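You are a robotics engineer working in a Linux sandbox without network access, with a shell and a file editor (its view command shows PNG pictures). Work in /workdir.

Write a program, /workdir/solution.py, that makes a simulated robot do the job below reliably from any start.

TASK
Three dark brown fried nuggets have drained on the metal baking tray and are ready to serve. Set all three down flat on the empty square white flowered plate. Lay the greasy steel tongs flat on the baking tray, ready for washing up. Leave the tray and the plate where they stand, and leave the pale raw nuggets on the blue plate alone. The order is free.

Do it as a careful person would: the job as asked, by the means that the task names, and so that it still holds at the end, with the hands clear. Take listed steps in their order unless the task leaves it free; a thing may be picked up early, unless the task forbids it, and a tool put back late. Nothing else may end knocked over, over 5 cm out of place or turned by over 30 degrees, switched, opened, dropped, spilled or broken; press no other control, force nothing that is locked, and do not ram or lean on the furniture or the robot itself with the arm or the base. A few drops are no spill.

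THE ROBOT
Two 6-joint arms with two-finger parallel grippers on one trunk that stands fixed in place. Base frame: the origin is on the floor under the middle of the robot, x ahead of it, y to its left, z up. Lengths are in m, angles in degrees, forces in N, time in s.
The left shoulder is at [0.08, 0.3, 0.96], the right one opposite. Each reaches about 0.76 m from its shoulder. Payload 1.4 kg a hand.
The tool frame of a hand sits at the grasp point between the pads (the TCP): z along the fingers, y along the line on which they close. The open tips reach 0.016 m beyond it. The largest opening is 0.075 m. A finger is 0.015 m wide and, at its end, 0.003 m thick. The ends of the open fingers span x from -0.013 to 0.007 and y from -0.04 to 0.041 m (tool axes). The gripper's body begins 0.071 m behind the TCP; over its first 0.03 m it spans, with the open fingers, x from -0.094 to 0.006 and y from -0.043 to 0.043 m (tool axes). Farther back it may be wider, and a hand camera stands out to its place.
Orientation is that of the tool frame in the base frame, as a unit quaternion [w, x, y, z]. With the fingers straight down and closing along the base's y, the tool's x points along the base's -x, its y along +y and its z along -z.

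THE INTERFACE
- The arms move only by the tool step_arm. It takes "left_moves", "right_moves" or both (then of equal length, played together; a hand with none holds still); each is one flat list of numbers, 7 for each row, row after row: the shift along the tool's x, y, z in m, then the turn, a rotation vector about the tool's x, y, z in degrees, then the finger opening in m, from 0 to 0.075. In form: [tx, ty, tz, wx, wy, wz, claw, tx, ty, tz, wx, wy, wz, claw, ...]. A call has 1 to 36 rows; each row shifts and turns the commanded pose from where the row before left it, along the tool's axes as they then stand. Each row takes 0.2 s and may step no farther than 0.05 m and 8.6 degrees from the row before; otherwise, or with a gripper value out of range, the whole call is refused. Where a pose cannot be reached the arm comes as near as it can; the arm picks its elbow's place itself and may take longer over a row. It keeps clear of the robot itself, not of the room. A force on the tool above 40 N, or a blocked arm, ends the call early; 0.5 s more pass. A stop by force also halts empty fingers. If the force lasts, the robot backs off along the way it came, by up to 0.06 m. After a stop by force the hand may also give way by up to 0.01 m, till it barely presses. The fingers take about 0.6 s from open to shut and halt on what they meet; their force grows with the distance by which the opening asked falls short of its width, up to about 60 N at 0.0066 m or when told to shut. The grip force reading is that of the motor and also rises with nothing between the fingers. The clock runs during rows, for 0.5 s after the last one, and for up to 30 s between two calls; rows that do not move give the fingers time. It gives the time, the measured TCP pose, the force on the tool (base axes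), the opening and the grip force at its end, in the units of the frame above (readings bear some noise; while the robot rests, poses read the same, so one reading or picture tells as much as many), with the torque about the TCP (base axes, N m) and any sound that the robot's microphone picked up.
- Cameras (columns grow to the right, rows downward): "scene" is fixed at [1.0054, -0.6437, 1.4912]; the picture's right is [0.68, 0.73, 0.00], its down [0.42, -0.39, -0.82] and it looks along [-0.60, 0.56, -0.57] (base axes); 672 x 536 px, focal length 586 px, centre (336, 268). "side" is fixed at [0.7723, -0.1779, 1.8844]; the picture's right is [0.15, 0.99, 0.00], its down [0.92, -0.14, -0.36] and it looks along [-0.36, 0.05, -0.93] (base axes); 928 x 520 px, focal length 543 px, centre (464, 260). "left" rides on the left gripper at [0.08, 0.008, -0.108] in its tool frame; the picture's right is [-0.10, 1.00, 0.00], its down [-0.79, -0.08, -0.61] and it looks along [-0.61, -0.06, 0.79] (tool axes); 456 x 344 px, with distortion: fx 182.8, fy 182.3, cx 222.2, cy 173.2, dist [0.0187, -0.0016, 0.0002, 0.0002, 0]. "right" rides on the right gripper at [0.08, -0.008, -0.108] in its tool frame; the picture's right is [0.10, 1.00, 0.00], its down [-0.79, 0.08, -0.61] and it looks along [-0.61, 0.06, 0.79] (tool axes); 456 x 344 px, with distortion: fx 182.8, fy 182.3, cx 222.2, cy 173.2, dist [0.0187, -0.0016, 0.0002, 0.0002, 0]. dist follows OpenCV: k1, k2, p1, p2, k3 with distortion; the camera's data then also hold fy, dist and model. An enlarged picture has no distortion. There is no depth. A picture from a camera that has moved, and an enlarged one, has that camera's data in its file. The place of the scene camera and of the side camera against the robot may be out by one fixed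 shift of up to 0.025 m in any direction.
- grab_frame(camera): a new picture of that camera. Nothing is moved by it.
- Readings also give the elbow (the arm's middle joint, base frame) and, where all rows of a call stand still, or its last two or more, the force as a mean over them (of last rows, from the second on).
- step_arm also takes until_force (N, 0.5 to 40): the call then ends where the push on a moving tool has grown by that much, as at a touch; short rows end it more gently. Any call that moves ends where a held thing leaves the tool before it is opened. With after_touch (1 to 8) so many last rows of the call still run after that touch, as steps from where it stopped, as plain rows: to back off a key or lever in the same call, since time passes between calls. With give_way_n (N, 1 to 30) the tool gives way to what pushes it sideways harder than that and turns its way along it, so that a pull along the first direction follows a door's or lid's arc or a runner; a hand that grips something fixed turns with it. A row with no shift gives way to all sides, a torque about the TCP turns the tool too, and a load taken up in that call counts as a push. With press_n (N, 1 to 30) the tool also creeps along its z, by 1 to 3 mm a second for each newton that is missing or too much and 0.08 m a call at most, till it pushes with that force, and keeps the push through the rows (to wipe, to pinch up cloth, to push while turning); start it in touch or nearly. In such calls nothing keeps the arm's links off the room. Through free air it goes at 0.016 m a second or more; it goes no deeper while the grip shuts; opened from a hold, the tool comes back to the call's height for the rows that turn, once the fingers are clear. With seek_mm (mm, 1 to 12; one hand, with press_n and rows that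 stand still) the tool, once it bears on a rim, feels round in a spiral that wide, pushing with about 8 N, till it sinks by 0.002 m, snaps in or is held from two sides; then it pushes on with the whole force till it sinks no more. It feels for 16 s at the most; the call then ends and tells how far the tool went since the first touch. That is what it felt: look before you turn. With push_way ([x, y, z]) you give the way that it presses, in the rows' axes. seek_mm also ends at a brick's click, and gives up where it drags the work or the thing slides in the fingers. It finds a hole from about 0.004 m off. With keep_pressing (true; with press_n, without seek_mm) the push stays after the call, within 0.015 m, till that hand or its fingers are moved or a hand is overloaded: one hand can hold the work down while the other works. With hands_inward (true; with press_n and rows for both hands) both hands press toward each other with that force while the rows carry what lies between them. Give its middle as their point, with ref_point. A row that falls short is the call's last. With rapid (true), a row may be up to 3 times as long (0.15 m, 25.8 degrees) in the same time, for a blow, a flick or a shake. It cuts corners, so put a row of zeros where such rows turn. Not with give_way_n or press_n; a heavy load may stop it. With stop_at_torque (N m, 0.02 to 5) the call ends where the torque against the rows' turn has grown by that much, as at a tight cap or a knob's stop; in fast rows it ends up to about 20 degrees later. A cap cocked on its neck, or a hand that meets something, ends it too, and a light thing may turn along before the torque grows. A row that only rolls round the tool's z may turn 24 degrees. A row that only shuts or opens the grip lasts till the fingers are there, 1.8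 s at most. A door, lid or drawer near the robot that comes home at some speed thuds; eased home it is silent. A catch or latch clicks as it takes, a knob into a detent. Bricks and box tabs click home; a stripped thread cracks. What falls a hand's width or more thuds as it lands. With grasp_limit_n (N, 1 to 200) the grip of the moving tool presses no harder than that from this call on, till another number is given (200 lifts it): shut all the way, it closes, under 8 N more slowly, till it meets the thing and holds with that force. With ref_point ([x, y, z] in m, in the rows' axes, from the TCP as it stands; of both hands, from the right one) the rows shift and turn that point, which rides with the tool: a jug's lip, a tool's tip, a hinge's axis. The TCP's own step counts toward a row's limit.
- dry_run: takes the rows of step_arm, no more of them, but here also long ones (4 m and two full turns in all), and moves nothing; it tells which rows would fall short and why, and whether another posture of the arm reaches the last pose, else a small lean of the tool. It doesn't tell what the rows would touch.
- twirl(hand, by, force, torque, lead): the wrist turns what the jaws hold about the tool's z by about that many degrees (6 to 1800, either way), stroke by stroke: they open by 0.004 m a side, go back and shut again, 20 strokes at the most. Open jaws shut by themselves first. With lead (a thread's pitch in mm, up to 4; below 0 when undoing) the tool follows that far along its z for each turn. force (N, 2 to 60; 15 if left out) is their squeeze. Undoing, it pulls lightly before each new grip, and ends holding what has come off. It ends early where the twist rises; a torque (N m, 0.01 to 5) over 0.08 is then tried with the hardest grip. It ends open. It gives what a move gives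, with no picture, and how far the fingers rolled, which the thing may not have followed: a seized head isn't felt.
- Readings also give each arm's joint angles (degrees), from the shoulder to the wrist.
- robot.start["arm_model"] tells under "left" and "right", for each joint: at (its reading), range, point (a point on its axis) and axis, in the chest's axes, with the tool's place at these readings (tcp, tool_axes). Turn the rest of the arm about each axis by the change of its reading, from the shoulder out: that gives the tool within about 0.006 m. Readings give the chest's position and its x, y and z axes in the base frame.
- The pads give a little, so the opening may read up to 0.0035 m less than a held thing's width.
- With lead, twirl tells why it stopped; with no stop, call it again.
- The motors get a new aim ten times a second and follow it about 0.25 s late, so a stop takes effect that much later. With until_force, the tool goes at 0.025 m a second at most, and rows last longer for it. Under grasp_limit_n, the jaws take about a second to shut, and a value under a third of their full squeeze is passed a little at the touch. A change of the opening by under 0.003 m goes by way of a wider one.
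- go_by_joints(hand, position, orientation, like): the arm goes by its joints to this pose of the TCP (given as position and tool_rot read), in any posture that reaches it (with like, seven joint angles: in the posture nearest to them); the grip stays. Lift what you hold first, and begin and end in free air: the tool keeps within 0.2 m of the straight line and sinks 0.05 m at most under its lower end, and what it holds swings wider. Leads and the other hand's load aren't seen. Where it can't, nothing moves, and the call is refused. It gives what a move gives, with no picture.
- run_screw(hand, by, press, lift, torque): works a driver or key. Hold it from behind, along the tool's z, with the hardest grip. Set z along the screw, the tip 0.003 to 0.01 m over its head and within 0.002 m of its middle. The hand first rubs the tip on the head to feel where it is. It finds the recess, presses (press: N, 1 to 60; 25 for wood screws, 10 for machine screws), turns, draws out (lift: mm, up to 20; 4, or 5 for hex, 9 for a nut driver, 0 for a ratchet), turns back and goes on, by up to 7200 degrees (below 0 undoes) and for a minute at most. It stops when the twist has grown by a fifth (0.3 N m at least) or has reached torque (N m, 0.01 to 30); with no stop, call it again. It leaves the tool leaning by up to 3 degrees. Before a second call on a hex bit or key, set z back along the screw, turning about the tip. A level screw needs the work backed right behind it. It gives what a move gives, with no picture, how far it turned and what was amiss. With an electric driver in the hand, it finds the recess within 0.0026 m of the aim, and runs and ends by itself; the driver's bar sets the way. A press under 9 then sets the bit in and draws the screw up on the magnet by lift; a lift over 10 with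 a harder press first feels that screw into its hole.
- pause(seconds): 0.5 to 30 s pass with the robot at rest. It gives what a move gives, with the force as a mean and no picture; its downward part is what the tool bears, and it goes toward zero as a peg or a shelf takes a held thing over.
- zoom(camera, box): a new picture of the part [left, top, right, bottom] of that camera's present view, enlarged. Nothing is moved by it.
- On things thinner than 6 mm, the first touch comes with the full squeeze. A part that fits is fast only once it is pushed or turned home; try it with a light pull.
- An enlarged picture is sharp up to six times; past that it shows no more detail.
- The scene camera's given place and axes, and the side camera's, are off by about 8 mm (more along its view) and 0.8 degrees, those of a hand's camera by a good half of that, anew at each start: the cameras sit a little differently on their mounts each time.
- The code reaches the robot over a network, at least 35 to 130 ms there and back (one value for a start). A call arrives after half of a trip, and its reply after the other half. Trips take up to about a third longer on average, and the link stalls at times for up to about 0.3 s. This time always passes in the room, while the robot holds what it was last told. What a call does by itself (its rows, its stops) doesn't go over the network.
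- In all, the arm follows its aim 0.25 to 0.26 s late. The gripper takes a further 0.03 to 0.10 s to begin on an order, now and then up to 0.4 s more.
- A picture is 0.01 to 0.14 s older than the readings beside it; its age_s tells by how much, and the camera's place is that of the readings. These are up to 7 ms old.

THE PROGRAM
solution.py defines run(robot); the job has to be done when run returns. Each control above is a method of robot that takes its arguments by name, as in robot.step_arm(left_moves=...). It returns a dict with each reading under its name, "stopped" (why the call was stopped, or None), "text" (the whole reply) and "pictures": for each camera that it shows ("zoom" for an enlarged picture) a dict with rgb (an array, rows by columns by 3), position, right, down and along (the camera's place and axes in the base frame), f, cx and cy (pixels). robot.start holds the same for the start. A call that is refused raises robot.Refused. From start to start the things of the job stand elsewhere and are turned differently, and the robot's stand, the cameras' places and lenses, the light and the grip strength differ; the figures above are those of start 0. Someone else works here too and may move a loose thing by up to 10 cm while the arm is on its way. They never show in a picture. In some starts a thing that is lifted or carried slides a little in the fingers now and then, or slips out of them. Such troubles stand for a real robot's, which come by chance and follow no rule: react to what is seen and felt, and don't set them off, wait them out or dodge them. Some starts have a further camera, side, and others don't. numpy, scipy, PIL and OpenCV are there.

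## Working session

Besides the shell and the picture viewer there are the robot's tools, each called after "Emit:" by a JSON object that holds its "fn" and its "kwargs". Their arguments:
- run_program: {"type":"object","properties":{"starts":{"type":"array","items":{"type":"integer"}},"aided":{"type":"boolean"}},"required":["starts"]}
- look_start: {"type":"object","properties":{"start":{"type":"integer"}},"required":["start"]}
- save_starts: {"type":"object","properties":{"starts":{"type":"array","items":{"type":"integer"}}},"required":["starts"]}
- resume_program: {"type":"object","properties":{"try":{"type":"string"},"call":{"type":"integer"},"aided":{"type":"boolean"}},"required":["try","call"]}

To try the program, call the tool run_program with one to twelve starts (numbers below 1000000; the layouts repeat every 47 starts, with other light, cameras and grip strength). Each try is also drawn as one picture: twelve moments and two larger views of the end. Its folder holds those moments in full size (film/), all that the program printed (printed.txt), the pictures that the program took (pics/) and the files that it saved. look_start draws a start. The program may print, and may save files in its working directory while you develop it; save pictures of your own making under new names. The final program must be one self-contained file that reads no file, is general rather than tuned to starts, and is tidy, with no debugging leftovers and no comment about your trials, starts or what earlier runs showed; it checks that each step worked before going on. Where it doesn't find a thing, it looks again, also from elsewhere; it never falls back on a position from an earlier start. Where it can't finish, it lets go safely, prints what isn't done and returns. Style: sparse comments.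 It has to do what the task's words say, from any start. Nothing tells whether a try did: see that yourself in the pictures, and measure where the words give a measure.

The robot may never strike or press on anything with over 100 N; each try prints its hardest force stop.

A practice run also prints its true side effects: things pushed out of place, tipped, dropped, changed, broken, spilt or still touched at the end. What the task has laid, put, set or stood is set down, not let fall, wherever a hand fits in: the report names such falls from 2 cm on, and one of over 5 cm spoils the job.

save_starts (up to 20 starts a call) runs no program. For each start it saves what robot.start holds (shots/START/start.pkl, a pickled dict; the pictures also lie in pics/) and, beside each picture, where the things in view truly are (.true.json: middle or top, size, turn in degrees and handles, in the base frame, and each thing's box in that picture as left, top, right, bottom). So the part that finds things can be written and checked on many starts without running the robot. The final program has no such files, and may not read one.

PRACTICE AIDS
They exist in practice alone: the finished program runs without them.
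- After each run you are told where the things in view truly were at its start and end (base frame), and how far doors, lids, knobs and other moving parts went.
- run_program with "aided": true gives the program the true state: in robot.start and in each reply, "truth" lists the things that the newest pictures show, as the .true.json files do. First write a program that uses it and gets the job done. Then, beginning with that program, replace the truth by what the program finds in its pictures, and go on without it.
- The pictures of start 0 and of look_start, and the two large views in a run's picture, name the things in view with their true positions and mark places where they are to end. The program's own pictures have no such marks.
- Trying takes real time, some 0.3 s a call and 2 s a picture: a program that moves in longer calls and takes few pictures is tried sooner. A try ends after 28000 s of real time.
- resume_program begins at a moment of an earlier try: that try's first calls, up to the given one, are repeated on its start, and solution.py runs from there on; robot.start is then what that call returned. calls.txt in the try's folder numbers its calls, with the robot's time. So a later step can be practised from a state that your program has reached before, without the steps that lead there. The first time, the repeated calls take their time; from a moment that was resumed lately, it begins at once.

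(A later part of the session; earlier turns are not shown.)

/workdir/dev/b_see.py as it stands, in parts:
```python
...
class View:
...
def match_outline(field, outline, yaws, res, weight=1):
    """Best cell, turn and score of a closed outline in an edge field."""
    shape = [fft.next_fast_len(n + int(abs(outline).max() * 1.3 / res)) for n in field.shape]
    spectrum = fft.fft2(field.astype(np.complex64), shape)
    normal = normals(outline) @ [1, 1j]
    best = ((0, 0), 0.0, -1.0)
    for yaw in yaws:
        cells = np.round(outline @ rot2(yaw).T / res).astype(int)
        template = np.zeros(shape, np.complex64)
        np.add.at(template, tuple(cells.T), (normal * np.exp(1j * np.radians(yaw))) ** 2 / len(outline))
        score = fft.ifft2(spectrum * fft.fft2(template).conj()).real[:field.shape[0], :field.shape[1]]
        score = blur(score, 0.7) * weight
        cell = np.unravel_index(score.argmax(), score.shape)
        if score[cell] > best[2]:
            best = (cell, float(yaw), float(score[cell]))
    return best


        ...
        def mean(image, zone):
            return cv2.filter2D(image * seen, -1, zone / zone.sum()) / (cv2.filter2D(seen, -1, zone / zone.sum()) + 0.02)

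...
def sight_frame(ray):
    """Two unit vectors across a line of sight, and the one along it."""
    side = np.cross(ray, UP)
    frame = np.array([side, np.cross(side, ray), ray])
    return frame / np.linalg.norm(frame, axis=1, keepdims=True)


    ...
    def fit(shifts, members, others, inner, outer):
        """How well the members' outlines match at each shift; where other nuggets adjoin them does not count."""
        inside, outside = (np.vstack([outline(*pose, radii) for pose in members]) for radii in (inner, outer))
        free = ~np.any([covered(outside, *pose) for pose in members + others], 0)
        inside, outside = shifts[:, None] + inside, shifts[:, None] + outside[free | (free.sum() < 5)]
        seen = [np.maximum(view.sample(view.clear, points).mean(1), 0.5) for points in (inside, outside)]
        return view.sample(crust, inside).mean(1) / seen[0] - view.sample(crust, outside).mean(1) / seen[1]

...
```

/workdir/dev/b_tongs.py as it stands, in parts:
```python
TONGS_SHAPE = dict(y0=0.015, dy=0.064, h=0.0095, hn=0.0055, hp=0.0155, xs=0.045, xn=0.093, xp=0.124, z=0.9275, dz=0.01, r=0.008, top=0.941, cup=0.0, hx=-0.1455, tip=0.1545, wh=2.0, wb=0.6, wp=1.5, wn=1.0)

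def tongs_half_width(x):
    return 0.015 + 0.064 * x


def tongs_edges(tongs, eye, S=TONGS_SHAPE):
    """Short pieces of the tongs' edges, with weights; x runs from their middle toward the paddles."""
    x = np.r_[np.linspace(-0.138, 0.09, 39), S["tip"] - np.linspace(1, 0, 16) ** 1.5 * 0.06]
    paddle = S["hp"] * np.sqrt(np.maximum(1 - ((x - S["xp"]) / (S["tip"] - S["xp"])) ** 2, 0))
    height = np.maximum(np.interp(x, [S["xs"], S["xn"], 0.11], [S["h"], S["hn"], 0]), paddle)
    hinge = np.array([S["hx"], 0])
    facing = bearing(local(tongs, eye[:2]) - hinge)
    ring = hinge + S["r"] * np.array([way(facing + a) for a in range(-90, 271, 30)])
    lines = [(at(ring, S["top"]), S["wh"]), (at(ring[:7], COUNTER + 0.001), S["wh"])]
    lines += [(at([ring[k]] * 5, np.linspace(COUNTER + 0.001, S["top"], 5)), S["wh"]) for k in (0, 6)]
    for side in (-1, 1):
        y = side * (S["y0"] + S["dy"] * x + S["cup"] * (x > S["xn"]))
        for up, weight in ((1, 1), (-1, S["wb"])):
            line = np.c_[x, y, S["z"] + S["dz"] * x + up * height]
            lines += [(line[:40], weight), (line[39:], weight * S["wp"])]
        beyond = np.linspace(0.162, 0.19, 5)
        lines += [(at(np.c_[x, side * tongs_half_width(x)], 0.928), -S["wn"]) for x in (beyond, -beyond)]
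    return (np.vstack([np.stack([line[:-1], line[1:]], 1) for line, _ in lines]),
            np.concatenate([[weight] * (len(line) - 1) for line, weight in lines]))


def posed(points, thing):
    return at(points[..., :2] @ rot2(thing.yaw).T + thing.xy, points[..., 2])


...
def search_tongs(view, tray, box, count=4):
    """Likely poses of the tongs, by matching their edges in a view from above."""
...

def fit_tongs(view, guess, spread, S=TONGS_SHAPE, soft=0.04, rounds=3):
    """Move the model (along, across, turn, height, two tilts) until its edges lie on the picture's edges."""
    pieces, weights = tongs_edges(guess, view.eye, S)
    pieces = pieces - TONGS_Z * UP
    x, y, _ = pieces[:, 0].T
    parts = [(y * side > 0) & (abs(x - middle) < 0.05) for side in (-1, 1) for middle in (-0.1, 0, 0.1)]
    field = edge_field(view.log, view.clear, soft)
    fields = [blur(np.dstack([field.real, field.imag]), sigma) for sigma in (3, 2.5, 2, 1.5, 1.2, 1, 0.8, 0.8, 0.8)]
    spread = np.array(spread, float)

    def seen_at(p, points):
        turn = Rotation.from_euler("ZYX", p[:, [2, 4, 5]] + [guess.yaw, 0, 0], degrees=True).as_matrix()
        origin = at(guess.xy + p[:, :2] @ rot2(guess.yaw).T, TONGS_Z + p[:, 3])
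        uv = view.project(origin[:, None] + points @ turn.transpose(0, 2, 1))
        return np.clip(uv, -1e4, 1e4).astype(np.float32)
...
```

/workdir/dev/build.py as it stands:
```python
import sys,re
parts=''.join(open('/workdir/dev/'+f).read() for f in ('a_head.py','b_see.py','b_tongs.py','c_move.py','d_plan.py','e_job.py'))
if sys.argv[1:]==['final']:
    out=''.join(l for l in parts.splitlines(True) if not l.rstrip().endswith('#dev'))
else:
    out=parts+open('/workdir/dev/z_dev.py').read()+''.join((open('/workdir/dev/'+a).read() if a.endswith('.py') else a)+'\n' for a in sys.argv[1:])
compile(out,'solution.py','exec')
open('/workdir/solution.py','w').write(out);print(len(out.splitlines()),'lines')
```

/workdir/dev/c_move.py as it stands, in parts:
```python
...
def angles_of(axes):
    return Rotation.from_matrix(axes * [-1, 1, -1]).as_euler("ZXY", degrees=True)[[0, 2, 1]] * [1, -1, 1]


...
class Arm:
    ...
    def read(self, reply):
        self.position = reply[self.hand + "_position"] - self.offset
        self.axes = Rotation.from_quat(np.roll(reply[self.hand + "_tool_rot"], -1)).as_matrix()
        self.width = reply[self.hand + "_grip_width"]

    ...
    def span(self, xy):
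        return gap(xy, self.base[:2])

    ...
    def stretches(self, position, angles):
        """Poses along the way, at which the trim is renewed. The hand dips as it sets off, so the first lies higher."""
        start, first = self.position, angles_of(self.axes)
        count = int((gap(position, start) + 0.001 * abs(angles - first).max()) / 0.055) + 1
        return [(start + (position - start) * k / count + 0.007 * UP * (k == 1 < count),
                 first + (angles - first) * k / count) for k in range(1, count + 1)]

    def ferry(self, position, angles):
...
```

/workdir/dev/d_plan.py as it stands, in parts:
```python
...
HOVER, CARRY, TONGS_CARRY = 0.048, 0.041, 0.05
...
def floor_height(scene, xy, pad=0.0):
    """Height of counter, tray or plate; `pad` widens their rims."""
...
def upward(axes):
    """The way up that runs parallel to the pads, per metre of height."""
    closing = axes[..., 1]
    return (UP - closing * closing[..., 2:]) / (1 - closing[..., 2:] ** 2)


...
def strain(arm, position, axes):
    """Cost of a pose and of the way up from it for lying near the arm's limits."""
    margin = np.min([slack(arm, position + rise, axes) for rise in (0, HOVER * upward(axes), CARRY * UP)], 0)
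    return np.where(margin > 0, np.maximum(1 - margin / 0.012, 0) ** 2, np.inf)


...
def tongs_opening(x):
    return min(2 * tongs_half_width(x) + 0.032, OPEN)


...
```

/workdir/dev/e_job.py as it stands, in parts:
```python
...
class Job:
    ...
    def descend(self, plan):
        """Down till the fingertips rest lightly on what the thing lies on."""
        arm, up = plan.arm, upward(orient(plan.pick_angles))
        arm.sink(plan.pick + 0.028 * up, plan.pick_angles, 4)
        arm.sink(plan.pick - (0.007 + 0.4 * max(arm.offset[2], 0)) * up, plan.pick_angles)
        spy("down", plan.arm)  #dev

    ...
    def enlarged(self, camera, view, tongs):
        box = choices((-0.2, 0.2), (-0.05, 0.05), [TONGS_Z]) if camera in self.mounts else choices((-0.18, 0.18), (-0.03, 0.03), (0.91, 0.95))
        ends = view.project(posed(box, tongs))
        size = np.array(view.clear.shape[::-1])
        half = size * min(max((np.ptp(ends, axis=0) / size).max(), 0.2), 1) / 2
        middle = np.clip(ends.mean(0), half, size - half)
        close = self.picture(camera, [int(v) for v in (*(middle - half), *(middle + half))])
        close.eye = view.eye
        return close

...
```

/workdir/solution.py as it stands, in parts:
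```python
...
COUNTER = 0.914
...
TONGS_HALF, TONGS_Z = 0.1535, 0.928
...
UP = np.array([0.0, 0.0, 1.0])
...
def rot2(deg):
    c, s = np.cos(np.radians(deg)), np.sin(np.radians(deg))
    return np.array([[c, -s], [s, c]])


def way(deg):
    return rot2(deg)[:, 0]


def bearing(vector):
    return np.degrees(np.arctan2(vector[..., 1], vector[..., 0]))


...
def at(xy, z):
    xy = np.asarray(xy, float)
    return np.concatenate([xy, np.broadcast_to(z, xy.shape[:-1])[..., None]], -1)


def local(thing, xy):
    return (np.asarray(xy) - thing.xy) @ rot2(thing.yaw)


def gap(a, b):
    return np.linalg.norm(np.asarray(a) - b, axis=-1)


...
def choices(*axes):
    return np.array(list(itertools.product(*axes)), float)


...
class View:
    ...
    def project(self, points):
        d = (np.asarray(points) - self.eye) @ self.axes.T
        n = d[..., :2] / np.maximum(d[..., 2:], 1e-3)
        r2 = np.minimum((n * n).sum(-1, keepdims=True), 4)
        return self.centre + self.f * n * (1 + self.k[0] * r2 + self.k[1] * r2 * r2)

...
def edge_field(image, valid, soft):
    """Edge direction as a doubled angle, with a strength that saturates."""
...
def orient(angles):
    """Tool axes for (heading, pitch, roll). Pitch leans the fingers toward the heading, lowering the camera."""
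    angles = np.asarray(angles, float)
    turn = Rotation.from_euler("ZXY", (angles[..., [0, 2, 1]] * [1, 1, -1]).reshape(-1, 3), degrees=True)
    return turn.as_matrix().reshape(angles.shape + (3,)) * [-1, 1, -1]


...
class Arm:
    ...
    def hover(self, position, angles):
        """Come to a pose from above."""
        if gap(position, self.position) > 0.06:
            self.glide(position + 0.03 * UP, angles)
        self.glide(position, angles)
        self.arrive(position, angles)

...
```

View /workdir/runs/017_start6/film.png

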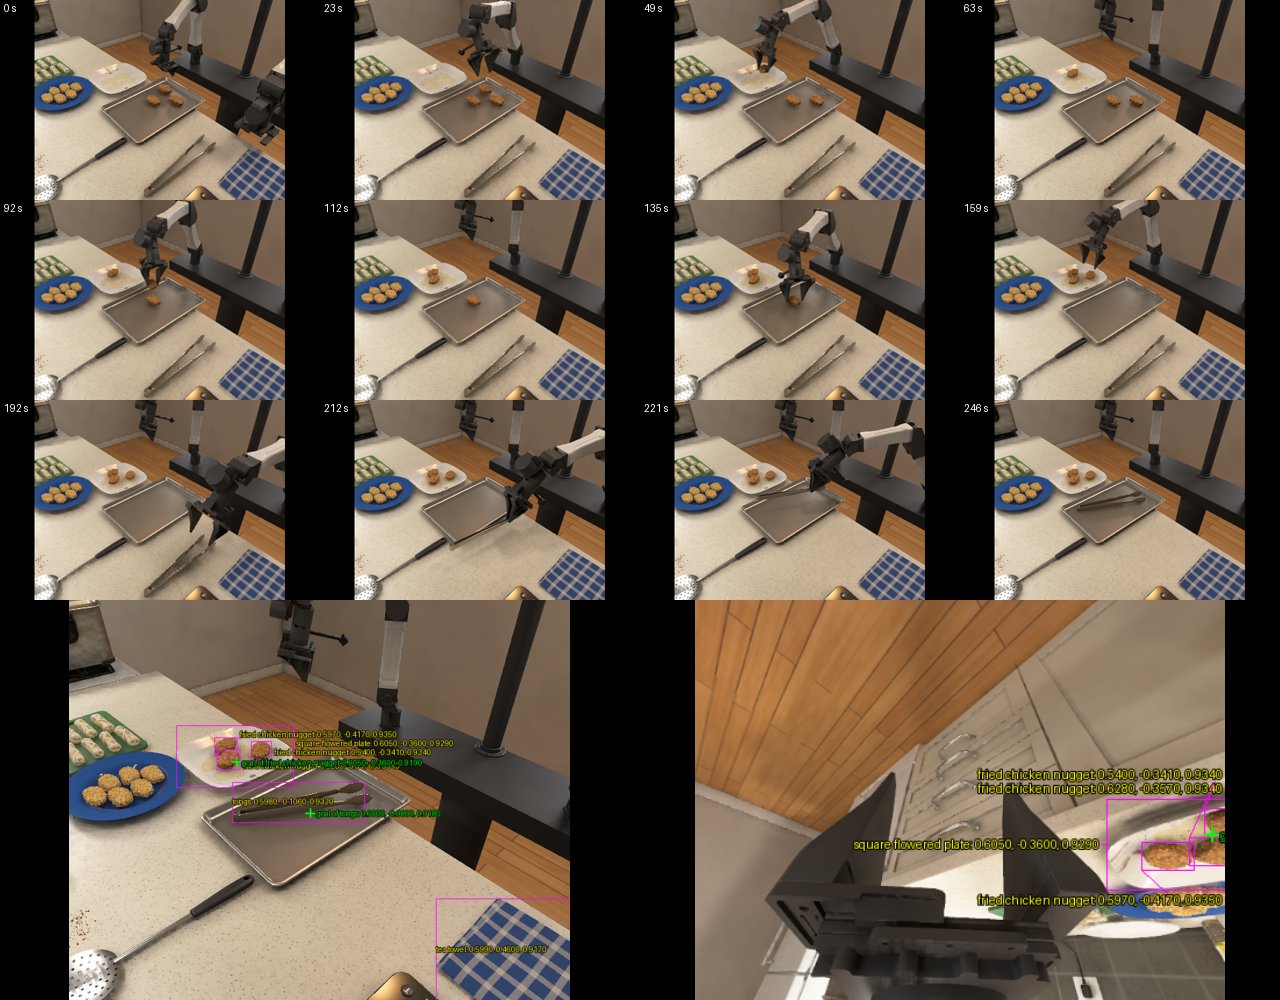

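```bash
cd /workdir/dev
python3 - <<'E'
def sub(f,a,b):
    s=open(f).read(); assert s.count(a)==1,(f,a,s.count(a)); open(f,'w').write(s.replace(a,b))
sub('c_move.py','''        """Poses along the way, at which the trim is renewed. The hand dips as it sets off, so the first lies higher."""
        start, first = self.position, angles_of(self.axes)
        count = int((gap(position, start) + 0.001 * abs(angles - first).max()) / 0.055) + 1
        return [(start + (position - start) * k / count + 0.007 * UP * (k == 1 < count),
                 first + (angles - first) * k / count) for k in range(1, count + 1)]
''','''        """Poses along the way, at which the trim is renewed. Friction makes a hand dip as it sets off inward."""
        start, first = self.position, angles_of(self.axes)
        count = int((gap(position, start) + 0.001 * abs(angles - first).max()) / 0.055) + 1
        points = np.linspace(start, position, count + 1)[1:]
        if count > 1 and self.span(points[0, :2]) < self.span(start[:2]):
            points[0] += 0.007 * UP
        return zip(points, np.linspace(first, angles, count + 1)[1:])
''')
s=open('b_tongs.py').read()
i=s.index('def posed(')
s='''

def tongs_half_width(x):
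    return 0.015 + 0.064 * x


def tongs_edges(tongs, eye):
    """Short pieces of the tongs' edges, with weights; x runs from their middle toward the paddles."""
    tip, paddle, hinge, top = 0.1545, 0.124, np.array([-0.1455, 0]), 0.941
    x = np.r_[np.linspace(-0.138, 0.09, 39), tip - np.linspace(1, 0, 16) ** 1.5 * 0.06]
    height = np.maximum(np.interp(x, [0.045, 0.093, 0.11], [0.0095, 0.0055, 0]),
                        0.0155 * np.sqrt(np.maximum(1 - ((x - paddle) / (tip - paddle)) ** 2, 0)))
    facing = bearing(local(tongs, eye[:2]) - hinge)
    ring = hinge + 0.008 * np.array([way(facing + a) for a in range(-90, 271, 30)])
    lines = [(at(ring, top), 2), (at(ring[:7], COUNTER + 0.001), 2)]
    lines += [(at([ring[k]] * 5, np.linspace(COUNTER + 0.001, top, 5)), 2) for k in (0, 6)]
    beyond = np.linspace(0.162, 0.19, 5)
    for side in (-1, 1):
        for up, weight in ((1, 1), (-1, 0.6)):
            line = np.c_[x, side * tongs_half_width(x), 0.9275 + 0.01 * x + up * height]
            lines += [(line[:40], weight), (line[39:], 1.5 * weight)]
        # Edges that run on past either end count against a match.
        lines += [(at(np.c_[past, side * tongs_half_width(past)], TONGS_Z), -1) for past in (beyond, -beyond)]
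    return (np.vstack([np.stack([line[:-1], line[1:]], 1) for line, _ in lines]),
            np.concatenate([[weight] * (len(line) - 1) for line, weight in lines]))


'''+s[i:]
open('b_tongs.py','w').write(s)
sub('b_tongs.py','def fit_tongs(view, guess, spread, S=TONGS_SHAPE, soft=0.04, rounds=3):','def fit_tongs(view, guess, spread, rounds=3):')
sub('b_tongs.py','tongs_edges(guess, view.eye, S)','tongs_edges(guess, view.eye)')
sub('b_tongs.py','edge_field(view.log, view.clear, soft)','edge_field(view.log, view.clear, 0.04)')
sub('e_job.py','''        box = choices((-0.2, 0.2), (-0.05, 0.05), [TONGS_Z]) if camera in self.mounts else choices((-0.18, 0.18), (-0.03, 0.03), (0.91, 0.95))
        ends = view.project(posed(box, tongs))
''','''        ends = view.project(posed(choices((-0.2, 0.2), (-0.05, 0.05), [TONGS_Z]), tongs))
''')
E
python3 build.py final; awk 'length>120 {print FILENAME":"FNR": "length": "$0}' ../solution.py; python3 -m pyflakes ../solution.py 2>&1 | head
```

```text
1293 lines
../solution.py:255: 121:             return cv2.filter2D(image * seen, -1, zone / zone.sum()) / (cv2.filter2D(seen, -1, zone / zone.sum()) + 0.02)
../solution.py:377: 125:     turns = Rotation.from_euler("zx", choices((-12, 0, 12), (-18, 0, 18) if poses[0][1][2, 2] < 0.98 else [0]), degrees=True)
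../solution.py:384: 129:         steps = choices(*[np.linspace(-across, across, 11)] * 2, np.linspace(-along, along, 17)) @ sight_frame(middle - view.eye)
../solution.py:450: 123:         np.add.at(template, tuple(np.round(flat.mean(1) / res / 2).astype(int).T), wanted / abs(wanted)[weights > 0].sum())
../solution.py:492: 134:         weakest = min([each[part].sum() / (shown * length)[part].sum() for part in parts if (shown * length)[part].sum() > 30] or [0])
../solution.py:497: 122:     _, score, p = max((descend(np.eye(6)[0] * along) for along in np.linspace(-1.3, 1.3, rounds)), key=lambda fit: fit[0])
../solution.py:797: 124:     tips = middle + choices((-0.007, 0.007), (-0.04, -0.032, -0.024, 0.024, 0.032, 0.04), [0.016]) @ axes.transpose(0, 2, 1)
../solution.py:885: 121:     spots = scene.tray.xy + choices(np.arange(-0.11, 0.06, 0.02), np.arange(-0.06, 0.061, 0.02)) @ rot2(scene.tray.yaw).T
../solution.py:914: 122:     corners = np.array([[-TONGS_HALF, -0.008], [-TONGS_HALF, 0.008], [TONGS_HALF, -0.027], [TONGS_HALF, 0.027]]) @ [1, 1j]
../solution.py:942: 139:     top_of_tongs = TONGS_Z + 0.028 + floor_height(scene, tongs.xy + np.outer(np.linspace(-0.15, 0.15, 31), way(tongs.yaw))).max() - COUNTER
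../solution.py:948: 123:         floors = floor_height(scene, spot + np.outer(np.linspace(-0.55, 0.55, 15) * tongs_opening(x), way(tongs.yaw + 90)))
../solution.py:1040: 124:         """The hand's camera sees things this far from where they were expected; the first such shift goes for both arms."""
../solution.py:1085: 123:             arm.hover(plan.pick + (HOVER + 0.01 * (not arm.lined_up)) * upward(orient(plan.pick_angles)), plan.pick_angles)
../solution.py:1096: 125:             if np.isinf(strain(arm, np.array([plan.pick, plan.place]), orient([plan.pick_angles, plan.place_angles]))).any():
../solution.py:1185: 125:             rough = max((fit_tongs(view, t, spread, rounds=2) for t in search_tongs(view, tray, box)), key=lambda t: t.score)
python3.13: No module named pyflakes
```

```bash
cd /workdir/dev
python3 - <<'E'
def sub(f,a,b):
    s=open(f).read(); assert s.count(a)==1,(f,a,s.count(a)); open(f,'w').write(s.replace(a,b))
sub('b_see.py','''            return cv2.filter2D(image * seen, -1, zone / zone.sum()) / (cv2.filter2D(seen, -1, zone / zone.sum()) + 0.02)
''','''            kernel = zone / zone.sum()
            return cv2.filter2D(image * seen, -1, kernel) / (cv2.filter2D(seen, -1, kernel) + 0.02)
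''')
sub('b_see.py','''    turns = Rotation.from_euler("zx", choices((-12, 0, 12), (-18, 0, 18) if poses[0][1][2, 2] < 0.98 else [0]), degrees=True)
''','''    leaning = poses[0][1][2, 2] < 0.98
    turns = Rotation.from_euler("zx", choices((-12, 0, 12), (-18, 0, 18) if leaning else [0]), degrees=True)
''')
sub('b_see.py','''        steps = choices(*[np.linspace(-across, across, 11)] * 2, np.linspace(-along, along, 17)) @ sight_frame(middle - view.eye)
''','''        steps = choices(*[np.linspace(-across, across, 11)] * 2, np.linspace(-along, along, 17))
        steps = steps @ sight_frame(middle - view.eye)
''')
sub('b_tongs.py','''        template = np.zeros(shape, np.complex64)
        np.add.at(template, tuple(np.round(flat.mean(1) / res / 2).astype(int).T), wanted / abs(wanted)[weights > 0].sum())
''','''        template, cells = np.zeros(shape, np.complex64), np.round(flat.mean(1) / res / 2).astype(int)
        np.add.at(template, tuple(cells.T), wanted / abs(wanted)[weights > 0].sum())
''')
sub('b_tongs.py','''        weakest = min([each[part].sum() / (shown * length)[part].sum() for part in parts if (shown * length)[part].sum() > 30] or [0])
        whole = each.sum() / max(shown @ length, 150)
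''','''        most = shown * length
        weakest = min([each[part].sum() / most[part].sum() for part in parts if most[part].sum() > 30], default=0)
        whole = each.sum() / max(most.sum(), 150)
''')
sub('b_tongs.py','''    _, score, p = max((descend(np.eye(6)[0] * along) for along in np.linspace(-1.3, 1.3, rounds)), key=lambda fit: fit[0])
''','''    fits = [descend(np.eye(6)[0] * along) for along in np.linspace(-1.3, 1.3, rounds)]
    _, score, p = max(fits, key=lambda fit: fit[0])
''')
sub('d_plan.py','''    tips = middle + choices((-0.007, 0.007), (-0.04, -0.032, -0.024, 0.024, 0.032, 0.04), [0.016]) @ axes.transpose(0, 2, 1)
''','''    tips = choices((-0.007, 0.007), (-0.04, -0.032, -0.024, 0.024, 0.032, 0.04), [0.016])
    tips = middle + tips @ axes.transpose(0, 2, 1)
''')
sub('d_plan.py','''    spots = scene.tray.xy + choices(np.arange(-0.11, 0.06, 0.02), np.arange(-0.06, 0.061, 0.02)) @ rot2(scene.tray.yaw).T
''','''    offsets = choices(np.arange(-0.11, 0.06, 0.02), np.arange(-0.06, 0.061, 0.02))
    spots = scene.tray.xy + offsets @ rot2(scene.tray.yaw).T
''')
sub('d_plan.py','''    corners = np.array([[-TONGS_HALF, -0.008], [-TONGS_HALF, 0.008], [TONGS_HALF, -0.027], [TONGS_HALF, 0.027]]) @ [1, 1j]
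''','''    corners = np.array([-TONGS_HALF - 0.008j, -TONGS_HALF + 0.008j, TONGS_HALF - 0.027j, TONGS_HALF + 0.027j])
''')
sub('d_plan.py','''    top_of_tongs = TONGS_Z + 0.028 + floor_height(scene, tongs.xy + np.outer(np.linspace(-0.15, 0.15, 31), way(tongs.yaw))).max() - COUNTER
''','''    spine = tongs.xy + np.outer(np.linspace(-0.15, 0.15, 31), way(tongs.yaw))
    top_of_tongs = floor_height(scene, spine).max() + 0.042
''')
sub('d_plan.py','''        floors = floor_height(scene, spot + np.outer(np.linspace(-0.55, 0.55, 15) * tongs_opening(x), way(tongs.yaw + 90)))
''','''        jaws = spot + np.outer(np.linspace(-0.55, 0.55, 15) * tongs_opening(x), way(tongs.yaw + 90))
        floors = floor_height(scene, jaws)
''')
sub('e_job.py','''"""The hand's camera sees things this far from where they were expected; the first such shift goes for both arms."""''','''"""The hand's camera sees things this far off. An arm that has no such sight yet is corrected alike."""''')
sub('e_job.py','''            arm.hover(plan.pick + (HOVER + 0.01 * (not arm.lined_up)) * upward(orient(plan.pick_angles)), plan.pick_angles)
''','''            height = HOVER if arm.lined_up else HOVER + 0.01
            arm.hover(plan.pick + height * upward(orient(plan.pick_angles)), plan.pick_angles)
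''')
sub('e_job.py','''            if np.isinf(strain(arm, np.array([plan.pick, plan.place]), orient([plan.pick_angles, plan.place_angles]))).any():
''','''            ends = np.array([plan.pick, plan.place]), orient([plan.pick_angles, plan.place_angles])
            if np.isinf(strain(arm, *ends)).any():
''')
sub('e_job.py','''            rough = max((fit_tongs(view, t, spread, rounds=2) for t in search_tongs(view, tray, box)), key=lambda t: t.score)
''','''            guesses = [fit_tongs(view, guess, spread, rounds=2) for guess in search_tongs(view, tray, box)]
            rough = max(guesses, key=lambda guess: guess.score)
''')
E
python3 build.py final; awk 'length>120 {print FILENAME":"FNR": "length": "$0}' ../solution.py; python3 build.py; (timeout 560 python3 ev2.py > ev2.out 2>&1; tail -30 ev2.out)
```

```text
1305 lines
1405 lines
5 side [-0.02   0.    -0.795  0.534] vis 1.00 [[-0.02, 0.0, -0.8, 0.53], [-0.02, 0.01, 2.38, 0.47], [-0.02, 0.01, -4.38, 0.46], [-0.0, -0.0, 171.47, 0.29]]
20 side [-0.031  0.002 -0.259  0.347] vis 1.00 [[-0.03, 0.0, -0.26, 0.35], [0.25, -0.24, -2.55, 0.23], [-0.03, 0.0, 2.23, 0.27], [0.24, -0.26, -12.95, 0.2]]
24 scene [-0.06  -0.001  0.778  0.38 ] vis 0.75 [[-0.06, -0.0, 0.78, 0.38], [-0.07, -0.02, 178.41, 0.22], [-0.08, -0.0, -173.11, 0.23], [-0.03, 0.0, -2.82, 0.32]]
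28 scene [ -0.339   0.207 170.997   0.266] vis 1.00 [[-0.23, 0.19, -6.71, 0.1], [-0.34, 0.19, 176.99, 0.23], [-0.34, 0.21, 171.0, 0.27], [-0.04, 0.03, 6.47, 0.2]]
46 scene [ 0.28  -0.223 -9.221  0.276] vis 1.00 [[0.0, 0.0, -0.39, 0.13], [0.28, -0.22, -9.22, 0.28], [0.27, -0.24, -18.99, 0.24], [0.2, -0.21, 160.54, 0.1]]
50 side [-0.023 -0.001 -0.128  0.507] vis 1.00 [[-0.02, -0.0, -0.13, 0.51], [-0.02, 0.0, 2.44, 0.46], [-0.38, 0.17, -165.98, 0.22], [-0.31, 0.18, -164.31, 0.19]]
52 side [-0.021 -0.002  2.278  0.459] vis 1.00 [[-0.0, -0.0, 1.19, 0.37], [-0.34, 0.16, -169.65, 0.21], [-0.33, 0.17, -169.61, 0.28], [-0.02, -0.0, 2.28, 0.46]]
113
[[-0.009 -0.008 -2.12   0.406  0.7    1.134  2.016]
 [-0.005 -0.004 -1.425  0.468  0.98   1.199  2.115]
 [-0.001 -0.    -0.208  0.582  1.     1.702  2.763]
 [ 0.003  0.002  1.51   0.65   1.     2.06   3.179]
 [ 0.004  0.005  2.368  0.665  1.     2.138  3.439]]
```

Emit:
{"fn": "run_program", "kwargs": {"starts": [105,154,203,251,299,347,396,445,494,542,590,638], "aided": true}}

```text
start 105: the program ran to its end; ended at 227 s after 123 calls; force stops 0; side effects: none; picture: runs/018_start105/film.png
truly, at the start (base frame, m): fried chicken nugget middle [0.39, -0.13, 0.934], turned -90.0 degrees; nugget plate top [0.505, -0.36, 0.919], turned -90.0 degrees; fried chicken nugget middle [0.41, -0.03, 0.933], turned -90.0 degrees; fried chicken nugget middle [0.49, -0.1, 0.933], turned -90.0 degrees; tongs middle [0.643, 0.164, 0.928], turned -180.0 degrees; baking sheet top [0.5, -0.08, 0.918], turned 0.0 degrees; tea towel middle [0.499, 0.46, 0.917]; square flowered plate middle [0.505, -0.36, 0.929], turned -90.0 degrees; kitchen scale tare button middle [0.669, 0.325, 0.933], slid to -0.0 (shut 0.0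, open 0.002); baking tray middle [0.5, -0.08, 0.923], turned 0.0 degrees
truly, at the end (base frame, m): fried chicken nugget middle [0.538, -0.384, 0.935], turned -159.0 degrees; nugget plate top [0.508, -0.363, 0.919], turned -89.0 degrees; fried chicken nugget middle [0.462, -0.388, 0.934], turned -138.0 degrees; fried chicken nugget middle [0.494, -0.317, 0.934], turned -110.0 degrees; tongs middle [0.501, -0.089, 0.932], turned 157.0 degrees; baking sheet top [0.5, -0.08, 0.918], turned 0.0 degrees; tea towel middle [0.499, 0.46, 0.917]; square flowered plate middle [0.508, -0.363, 0.929], turned -89.0 degrees
truly, parts that move: kitchen scale tare button slides from 0 (shut) to 2 (open) mm: -0 at the start, -0 to -0 on the way, -0 at the end; right cupboard door turns from 0 (shut) to 108 (open) degrees: 0 at the start, 0 to 0 on the way, 0 at the end
Done: the nuggets are on the plate and the tongs on the tray.

start 154: the program ran to its end; ended at 238 s after 132 calls; force stops 0; side effects: none; picture: runs/018_start154/film.png
truly, at the start (base frame, m): fried chicken nugget middle [0.49, -0.13, 0.934], turned -90.0 degrees; nugget plate top [0.605, -0.36, 0.919], turned -90.0 degrees; fried chicken nugget middle [0.51, -0.03, 0.933], turned -90.0 degrees; fried chicken nugget middle [0.59, -0.1, 0.933], turned -90.0 degrees; tongs middle [0.685, 0.203, 0.928], turned 163.0 degrees; baking sheet top [0.6, -0.08, 0.918], turned 0.0 degrees; tea towel middle [0.599, 0.46, 0.917]; square flowered plate middle [0.605, -0.36, 0.929], turned -90.0 degrees; baking tray middle [0.6, -0.08, 0.923], turned 0.0 degrees; kitchen scale tare button middle [0.769, 0.325, 0.933], slid to -0.0 (shut 0.0, open 0.002); left cupboard door middle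 [0.522, 0.195, 0.513], turned to 0.0 degrees (shut 0.0, open 108.0); right cupboard door middle [0.522, -0.261, 0.513], turned to 0.0 degrees (shut 0.0, open 108.0)
truly, at the end (base frame, m): fried chicken nugget middle [0.628, -0.389, 0.935], turned -159.0 degrees; nugget plate top [0.605, -0.359, 0.919], turned -90.0 degrees; fried chicken nugget middle [0.634, -0.318, 0.934], turned -152.0 degrees; fried chicken nugget middle [0.554, -0.351, 0.934], turned -116.0 degrees; tongs middle [0.596, -0.11, 0.932], turned 156.0 degrees; baking sheet top [0.6, -0.081, 0.918], turned 0.0 degrees; tea towel middle [0.599, 0.46, 0.917]; square flowered plate middle [0.605, -0.359, 0.929], turned -90.0 degrees
truly, parts that move: kitchen scale tare button slides from 0 (shut) to 2 (open) mm: -0 at the start, -0 to -0 on the way, -0 at the end; left cupboard door turns from 0 (shut) to 108 (open) degrees: 0 at the start, 0 to 0 on the way, 0 at the end; right cupboard door turns from 0 (shut) to 108 (open) degrees: 0 at the start, 0 to 0 on the way, 0 at the end
Done: the nuggets are on the plate and the tongs on the tray.

start 203: the program ran to its end; ended at 247 s after 140 calls; force stops 0; side effects: none; picture: runs/018_start203/film.png
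truly, at the start (base frame, m): fried chicken nugget middle [0.49, -0.13, 0.934], turned -90.0 degrees; nugget plate top [0.576, -0.445, 0.919], turned -82.0 degrees; fried chicken nugget middle [0.51, -0.03, 0.933], turned -90.0 degrees; fried chicken nugget middle [0.59, -0.1, 0.933], turned -90.0 degrees; tongs middle [0.656, 0.198, 0.928], turned 159.0 degrees; baking sheet top [0.6, -0.08, 0.918], turned 0.0 degrees; tea towel middle [0.599, 0.46, 0.917]; square flowered plate middle [0.576, -0.445, 0.929], turned -82.0 degrees; baking tray middle [0.6, -0.08, 0.923], turned 0.0 degrees; kitchen scale tare button middle [0.769, 0.325, 0.933], slid to -0.0 (shut 0.0, open 0.002); left cupboard door middle [0.522, 0.195, 0.513], turned to 0.0 degrees (shut 0.0, open 108.0); right cupboard door middle [0.522, -0.261, 0.513], turned to 0.0 degrees (shut 0.0, open 108.0)
truly, at the end (base frame, m): fried chicken nugget middle [0.599, -0.464, 0.935], turned 171.0 degrees; nugget plate top [0.576, -0.444, 0.919], turned -81.0 degrees; fried chicken nugget middle [0.589, -0.38, 0.934], turned -145.0 degrees; fried chicken nugget middle [0.513, -0.428, 0.934], turned -113.0 degrees; tongs middle [0.6, -0.103, 0.932], turned 156.0 degrees; baking sheet top [0.6, -0.08, 0.918], turned 0.0 degrees; square flowered plate middle [0.576, -0.444, 0.929], turned -81.0 degrees; tea towel middle [0.599, 0.46, 0.917]
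truly, parts that move: kitchen scale tare button slides from 0 (shut) to 2 (open) mm: -0 at the start, -0 to -0 on the way, -0 at the end; left cupboard door turns from 0 (shut) to 108 (open) degrees: 0 at the start, 0 to 0 on the way, 0 at the end; right cupboard door turns from 0 (shut) to 108 (open) degrees: 0 at the start, 0 to 0 on the way, 0 at the end
Done: the nuggets are on the plate and the tongs on the tray.

start 251: the program ran to its end; ended at 229 s after 125 calls; force stops 0; side effects: none; picture: runs/018_start251/film.png
truly, at the start (base frame, m): fried chicken nugget middle [0.39, -0.13, 0.934], turned -90.0 degrees; nugget plate top [0.476, -0.372, 0.919], turned -92.0 degrees; fried chicken nugget middle [0.41, -0.03, 0.933], turned -90.0 degrees; fried chicken nugget middle [0.49, -0.1, 0.933], turned -90.0 degrees; tongs middle [0.622, 0.14, 0.928], turned 4.0 degrees; baking sheet top [0.5, -0.08, 0.918], turned 0.0 degrees; tea towel middle [0.499, 0.46, 0.917]; square flowered plate middle [0.476, -0.372, 0.929], turned -92.0 degrees; kitchen scale tare button middle [0.669, 0.325, 0.933], slid to -0.0 (shut 0.0, open 0.002); baking tray middle [0.5, -0.08, 0.923], turned 0.0 degrees
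truly, at the end (base frame, m): fried chicken nugget middle [0.505, -0.398, 0.935], turned -146.0 degrees; nugget plate top [0.475, -0.37, 0.919], turned -92.0 degrees; fried chicken nugget middle [0.424, -0.395, 0.934], turned -143.0 degrees; fried chicken nugget middle [0.463, -0.325, 0.934], turned -99.0 degrees; tongs middle [0.499, -0.056, 0.932], turned -26.0 degrees; baking sheet top [0.501, -0.08, 0.918], turned 0.0 degrees; tea towel middle [0.499, 0.46, 0.917]; square flowered plate middle [0.475, -0.37, 0.929], turned -92.0 degrees
truly, parts that move: kitchen scale tare button slides from 0 (shut) to 2 (open) mm: -0 at the start, -0 to -0 on the way, -0 at the end; right cupboard door turns from 0 (shut) to 108 (open) degrees: 0 at the start, 0 to 0 on the way, 0 at the end
Done: the nuggets are on the plate and the tongs on the tray.

start 299: the program ran to its end; ended at 237 s after 139 calls; force stops 0; side effects: none; picture: runs/018_start299/film.png
truly, at the start (base frame, m): fried chicken nugget middle [0.49, -0.08, 0.934], turned -90.0 degrees; nugget plate top [0.605, -0.31, 0.919], turned -90.0 degrees; fried chicken nugget middle [0.51, 0.02, 0.933], turned -90.0 degrees; fried chicken nugget middle [0.59, -0.05, 0.933], turned -90.0 degrees; tongs middle [0.677, 0.178, 0.928], turned -180.0 degrees; baking sheet top [0.6, -0.03, 0.918], turned 0.0 degrees; tea towel middle [0.599, 0.51, 0.917]; square flowered plate middle [0.605, -0.31, 0.929], turned -90.0 degrees; kitchen scale tare button middle [0.769, 0.375, 0.933], slid to -0.0 (shut 0.0, open 0.002); baking tray middle [0.6, -0.03, 0.923], turned 0.0 degrees; left cupboard door middle [0.522, 0.245, 0.513], turned to 0.0 degrees (shut 0.0, open 108.0); right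 cupboard door middle [0.522, -0.211, 0.513], turned to 0.0 degrees (shut 0.0, open 108.0)
truly, at the end (base frame, m): fried chicken nugget middle [0.63, -0.333, 0.935], turned -176.0 degrees; nugget plate top [0.606, -0.31, 0.919], turned -90.0 degrees; fried chicken nugget middle [0.643, -0.245, 0.934], turned -132.0 degrees; fried chicken nugget middle [0.563, -0.287, 0.934], turned -100.0 degrees; tongs middle [0.6, -0.045, 0.932], turned 157.0 degrees; baking sheet top [0.6, -0.03, 0.918], turned 0.0 degrees; tea towel middle [0.599, 0.51, 0.917]; square flowered plate middle [0.606, -0.31, 0.929], turned -90.0 degrees
truly, parts that move: kitchen scale tare button slides from 0 (shut) to 2 (open) mm: -0 at the start, -0 to -0 on the way, -0 at the end; left cupboard door turns from 0 (shut) to 108 (open) degrees: 0 at the start, 0 to 0 on the way, 0 at the end; right cupboard door turns from 0 (shut) to 108 (open) degrees: 0 at the start, 0 to 0 on the way, 0 at the end
Done: the nuggets are on the plate and the tongs on the tray.

start 347: the program ran to its end; ended at 236 s after 139 calls; force stops 0; side effects: none; picture: runs/018_start347/film.png
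truly, at the start (base frame, m): fried chicken nugget middle [0.49, -0.13, 0.934], turned -90.0 degrees; nugget plate top [0.578, -0.399, 0.919], turned 179.0 degrees; fried chicken nugget middle [0.51, -0.03, 0.933], turned -90.0 degrees; fried chicken nugget middle [0.59, -0.1, 0.933], turned -90.0 degrees; tongs middle [0.666, 0.193, 0.928], turned 168.0 degrees; baking sheet top [0.6, -0.08, 0.918], turned 0.0 degrees; tea towel middle [0.599, 0.46, 0.917]; square flowered plate middle [0.578, -0.399, 0.929], turned 179.0 degrees; baking tray middle [0.6, -0.08, 0.923], turned 0.0 degrees; kitchen scale tare button middle [0.769, 0.325, 0.933], slid to -0.0 (shut 0.0, open 0.002); left cupboard door middle [0.522, 0.195, 0.513], turned to 0.0 degrees (shut 0.0, open 108.0); right cupboard door middle [0.522, -0.261, 0.513], turned to 0.0 degrees (shut 0.0, open 108.0)
truly, at the end (base frame, m): fried chicken nugget middle [0.612, -0.424, 0.935], turned -177.0 degrees; nugget plate top [0.581, -0.4, 0.919], turned 180.0 degrees; fried chicken nugget middle [0.538, -0.428, 0.934], turned -137.0 degrees; fried chicken nugget middle [0.57, -0.352, 0.934], turned -132.0 degrees; tongs middle [0.597, -0.091, 0.932], turned 155.0 degrees; baking sheet top [0.6, -0.08, 0.918], turned 0.0 degrees; square flowered plate middle [0.581, -0.4, 0.929], turned 180.0 degrees; tea towel middle [0.599, 0.46, 0.917]
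truly, parts that move: kitchen scale tare button slides from 0 (shut) to 2 (open) mm: -0 at the start, -0 to -0 on the way, -0 at the end; left cupboard door turns from 0 (shut) to 108 (open) degrees: 0 at the start, 0 to 0 on the way, 0 at the end; right cupboard door turns from 0 (shut) to 108 (open) degrees: 0 at the start, 0 to 0 on the way, 0 at the end
Done: the nuggets are on the plate and the tongs on the tray.

start 396: the program ran to its end; ended at 234 s after 134 calls; force stops 0; side effects: none; picture: runs/018_start396/film.png
truly, at the start (base frame, m): fried chicken nugget middle [0.49, -0.13, 0.934], turned -90.0 degrees; nugget plate top [0.605, -0.36, 0.919], turned -90.0 degrees; fried chicken nugget middle [0.51, -0.03, 0.933], turned -90.0 degrees; fried chicken nugget middle [0.59, -0.1, 0.933], turned -90.0 degrees; tongs middle [0.676, 0.229, 0.928], turned 8.0 degrees; baking sheet top [0.6, -0.08, 0.918], turned 0.0 degrees; tea towel middle [0.599, 0.46, 0.917]; square flowered plate middle [0.605, -0.36, 0.929], turned -90.0 degrees; baking tray middle [0.6, -0.08, 0.923], turned 0.0 degrees; kitchen scale tare button middle [0.769, 0.325, 0.933], slid to -0.0 (shut 0.0, open 0.002); left cupboard door middle [0.522, 0.195, 0.513], turned to 0.0 degrees (shut 0.0, open 108.0); right cupboard door middle [0.522, -0.261, 0.513], turned to 0.0 degrees (shut 0.0, open 108.0)
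truly, at the end (base frame, m): fried chicken nugget middle [0.623, -0.382, 0.935], turned 175.0 degrees; nugget plate top [0.609, -0.359, 0.919], turned -90.0 degrees; fried chicken nugget middle [0.64, -0.294, 0.934], turned -138.0 degrees; fried chicken nugget middle [0.562, -0.317, 0.934], turned -105.0 degrees; tongs middle [0.6, -0.047, 0.932], turned -24.0 degrees; baking sheet top [0.6, -0.08, 0.918], turned 0.0 degrees; tea towel middle [0.599, 0.46, 0.917]; square flowered plate middle [0.609, -0.359, 0.929], turned -90.0 degrees
truly, parts that move: kitchen scale tare button slides from 0 (shut) to 2 (open) mm: -0 at the start, -0 to -0 on the way, -0 at the end; left cupboard door turns from 0 (shut) to 108 (open) degrees: 0 at the start, 0 to 0 on the way, 0 at the end; right cupboard door turns from 0 (shut) to 108 (open) degrees: 0 at the start, 0 to 0 on the way, 0 at the end
Done: the nuggets are on the plate and the tongs on the tray.

start 445: the program ran to its end; ended at 332 s after 182 calls; force stops 0; side effects: none; picture: runs/018_start445/film.png
truly, at the start (base frame, m): fried chicken nugget middle [0.49, -0.03, 0.934], turned -90.0 degrees; nugget plate top [0.571, -0.273, 0.919], turned -93.0 degrees; fried chicken nugget middle [0.51, 0.07, 0.933], turned -90.0 degrees; fried chicken nugget middle [0.59, 0.0, 0.933], turned -90.0 degrees; tongs middle [0.687, 0.289, 0.928], turned -11.0 degrees; baking sheet top [0.6, 0.02, 0.918], turned 0.0 degrees; square flowered plate middle [0.571, -0.273, 0.929], turned -93.0 degrees; tea towel middle [0.599, 0.56, 0.917]; baking tray middle [0.6, 0.02, 0.923], turned 0.0 degrees; kitchen scale tare button middle [0.769, 0.425, 0.933], slid to -0.0 (shut 0.0, open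 0.002); left cupboard door middle [0.522, 0.295, 0.513], turned to 0.0 degrees (shut 0.0, open 108.0)
truly, at the end (base frame, m): fried chicken nugget middle [0.608, -0.302, 0.935], turned -140.0 degrees; nugget plate top [0.571, -0.273, 0.919], turned -93.0 degrees; fried chicken nugget middle [0.57, -0.22, 0.934], turned -100.0 degrees; fried chicken nugget middle [0.525, -0.286, 0.934], turned -130.0 degrees; tongs middle [0.605, 0.044, 0.932], turned -23.0 degrees; baking sheet top [0.6, 0.019, 0.918], turned 0.0 degrees; tea towel middle [0.599, 0.56, 0.917]; square flowered plate middle [0.571, -0.273, 0.929], turned -93.0 degrees
truly, parts that move: kitchen scale tare button slides from 0 (shut) to 2 (open) mm: -0 at the start, -0 to -0 on the way, -0 at the end; left cupboard door turns from 0 (shut) to 108 (open) degrees: 0 at the start, 0 to 0 on the way, 0 at the end; right cupboard door turns from 0 (shut) to 108 (open) degrees: 0 at the start, 0 to 0 on the way, 0 at the end
Setback: the nugget may have been moved
Done: the nuggets are on the plate and the tongs on the tray.

start 494: the program ran to its end; ended at 347 s after 191 calls; force stops 0; side effects: none; picture: runs/018_start494/film.png
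truly, at the start (base frame, m): fried chicken nugget middle [0.49, 0.07, 0.934], turned -90.0 degrees; nugget plate top [0.574, -0.19, 0.919], turned -180.0 degrees; fried chicken nugget middle [0.51, 0.17, 0.933], turned -90.0 degrees; fried chicken nugget middle [0.59, 0.1, 0.933], turned -90.0 degrees; tongs middle [0.672, 0.351, 0.928], turned 26.0 degrees; baking sheet top [0.6, 0.12, 0.918], turned 0.0 degrees; square flowered plate middle [0.574, -0.19, 0.929], turned -180.0 degrees; baking tray middle [0.6, 0.12, 0.923], turned 0.0 degrees; left cupboard door middle [0.522, 0.395, 0.513], turned to 0.0 degrees (shut 0.0, open 108.0)
truly, at the end (base frame, m): fried chicken nugget middle [0.616, -0.223, 0.935], turned -121.0 degrees; nugget plate top [0.574, -0.19, 0.919], turned -180.0 degrees; fried chicken nugget middle [0.579, -0.141, 0.934], turned -3.0 degrees; fried chicken nugget middle [0.526, -0.213, 0.934], turned -123.0 degrees; tongs middle [0.59, 0.115, 0.932], turned 22.0 degrees; baking sheet top [0.6, 0.12, 0.918], turned 0.0 degrees; tea towel middle [0.599, 0.66, 0.917]
truly, parts that move: left cupboard door turns from 0 (shut) to 108 (open) degrees: 0 at the start, 0 to 0 on the way, 0 at the end; right cupboard door turns from 0 (shut) to 108 (open) degrees: 0 at the start, 0 to 0 on the way, 0 at the end; kitchen scale tare button slides from 0 (shut) to 2 (open) mm: -0 at the start, -0 to -0 on the way, -0 at the end
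Done: the nuggets are on the plate and the tongs on the tray.

start 542: the program ran to its end; ended at 308 s after 172 calls; force stops 0; side effects: none; picture: runs/018_start542/film.png
truly, at the start (base frame, m): fried chicken nugget middle [0.49, -0.03, 0.934], turned -90.0 degrees; nugget plate top [0.605, -0.26, 0.919], turned -90.0 degrees; fried chicken nugget middle [0.51, 0.07, 0.933], turned -90.0 degrees; fried chicken nugget middle [0.59, 0.0, 0.933], turned -90.0 degrees; tongs middle [0.701, 0.329, 0.928], turned -9.0 degrees; baking sheet top [0.6, 0.02, 0.918], turned 0.0 degrees; square flowered plate middle [0.605, -0.26, 0.929], turned -90.0 degrees; tea towel middle [0.599, 0.56, 0.917]; baking tray middle [0.6, 0.02, 0.923], turned 0.0 degrees; left cupboard door middle [0.522, 0.295, 0.513], turned to 0.0 degrees (shut 0.0, open 108.0); kitchen scale tare button middle [0.769, 0.425, 0.933], slid to -0.0 (shut 0.0, open 0.002)
truly, at the end (base frame, m): fried chicken nugget middle [0.619, -0.279, 0.935], turned -170.0 degrees; nugget plate top [0.609, -0.258, 0.919], turned -90.0 degrees; fried chicken nugget middle [0.644, -0.194, 0.934], turned -130.0 degrees; fried chicken nugget middle [0.559, -0.217, 0.934], turned -163.0 degrees; tongs middle [0.605, 0.046, 0.932], turned -23.0 degrees; baking sheet top [0.6, 0.02, 0.918], turned 0.0 degrees; tea towel middle [0.599, 0.56, 0.917]
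truly, parts that move: left cupboard door turns from 0 (shut) to 108 (open) degrees: 0 at the start, 0 to 0 on the way, 0 at the end; kitchen scale tare button slides from 0 (shut) to 2 (open) mm: -0 at the start, -0 to -0 on the way, -0 at the end; right cupboard door turns from 0 (shut) to 108 (open) degrees: 0 at the start, 0 to 0 on the way, 0 at the end
Setback: the nugget may have been moved
Done: the nuggets are on the plate and the tongs on the tray.

start 590: the program ran to its end; ended at 360 s after 214 calls; force stops 0; side effects: none; picture: runs/018_start590/film.png
truly, at the start (base frame, m): fried chicken nugget middle [0.49, -0.03, 0.934], turned -90.0 degrees; nugget plate top [0.605, -0.26, 0.919], turned -90.0 degrees; fried chicken nugget middle [0.51, 0.07, 0.933], turned -90.0 degrees; fried chicken nugget middle [0.59, 0.0, 0.933], turned -90.0 degrees; tongs middle [0.681, 0.249, 0.928], turned -164.0 degrees; baking sheet top [0.6, 0.02, 0.918], turned 0.0 degrees; square flowered plate middle [0.605, -0.26, 0.929], turned -90.0 degrees; tea towel middle [0.599, 0.56, 0.917]; baking tray middle [0.6, 0.02, 0.923], turned 0.0 degrees; left cupboard door middle [0.522, 0.295, 0.513], turned to 0.0 degrees (shut 0.0, open 108.0); kitchen scale tare button middle [0.769, 0.425, 0.933], slid to -0.0 (shut 0.0, open 0.002)
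truly, at the end (base frame, m): fried chicken nugget middle [0.624, -0.282, 0.935], turned -167.0 degrees; nugget plate top [0.605, -0.26, 0.919], turned -90.0 degrees; fried chicken nugget middle [0.638, -0.197, 0.934], turned -131.0 degrees; fried chicken nugget middle [0.556, -0.218, 0.934], turned -151.0 degrees; tongs middle [0.606, 0.007, 0.932], turned 155.0 degrees; baking sheet top [0.6, 0.02, 0.918], turned 0.0 degrees; tea towel middle [0.599, 0.56, 0.917]; square flowered plate middle [0.605, -0.26, 0.929], turned -90.0 degrees
truly, parts that move: left cupboard door turns from 0 (shut) to 108 (open) degrees: 0 at the start, 0 to 0 on the way, 0 at the end; kitchen scale tare button slides from 0 (shut) to 2 (open) mm: -0 at the start, -0 to -0 on the way, -0 at the end; right cupboard door turns from 0 (shut) to 108 (open) degrees: 0 at the start, 0 to 0 on the way, 0 at the end
Setback: the right hand was stopped: stopped in row 6 (right hand): the held thing left the tool; the commanded pose is now the measured one
Done: the nuggets are on the plate and the tongs on the tray.

start 638: the program ran to its end; ended at 231 s after 128 calls; force stops 0; side effects: none; picture: runs/018_start638/film.png
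truly, at the start (base frame, m): fried chicken nugget middle [0.39, -0.13, 0.934], turned -90.0 degrees; nugget plate top [0.476, -0.419, 0.919], turned -85.0 degrees; fried chicken nugget middle [0.41, -0.03, 0.933], turned -90.0 degrees; fried chicken nugget middle [0.49, -0.1, 0.933], turned -90.0 degrees; tongs middle [0.659, 0.2, 0.928], turned 17.0 degrees; baking sheet top [0.5, -0.08, 0.918], turned 0.0 degrees; square flowered plate middle [0.476, -0.419, 0.929], turned -85.0 degrees; tea towel middle [0.499, 0.46, 0.917]; kitchen scale tare button middle [0.669, 0.325, 0.933], slid to -0.0 (shut 0.0, open 0.002); baking tray middle [0.5, -0.08, 0.923], turned 0.0 degrees
truly, at the end (base frame, m): fried chicken nugget middle [0.502, -0.46, 0.935], turned -153.0 degrees; nugget plate top [0.476, -0.419, 0.919], turned -85.0 degrees; fried chicken nugget middle [0.507, -0.374, 0.934], turned -132.0 degrees; fried chicken nugget middle [0.433, -0.417, 0.934], turned -110.0 degrees; tongs middle [0.511, -0.051, 0.932], turned -22.0 degrees; baking sheet top [0.501, -0.08, 0.918], turned 0.0 degrees; square flowered plate middle [0.476, -0.419, 0.929], turned -85.0 degrees; tea towel middle [0.499, 0.46, 0.917]
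truly, parts that move: kitchen scale tare button slides from 0 (shut) to 2 (open) mm: -0 at the start, -0 to -0 on the way, -0 at the end; right cupboard door turns from 0 (shut) to 108 (open) degrees: 0 at the start, 0 to 0 on the way, 0 at the end
Done: the nuggets are on the plate and the tongs on the tray.
```

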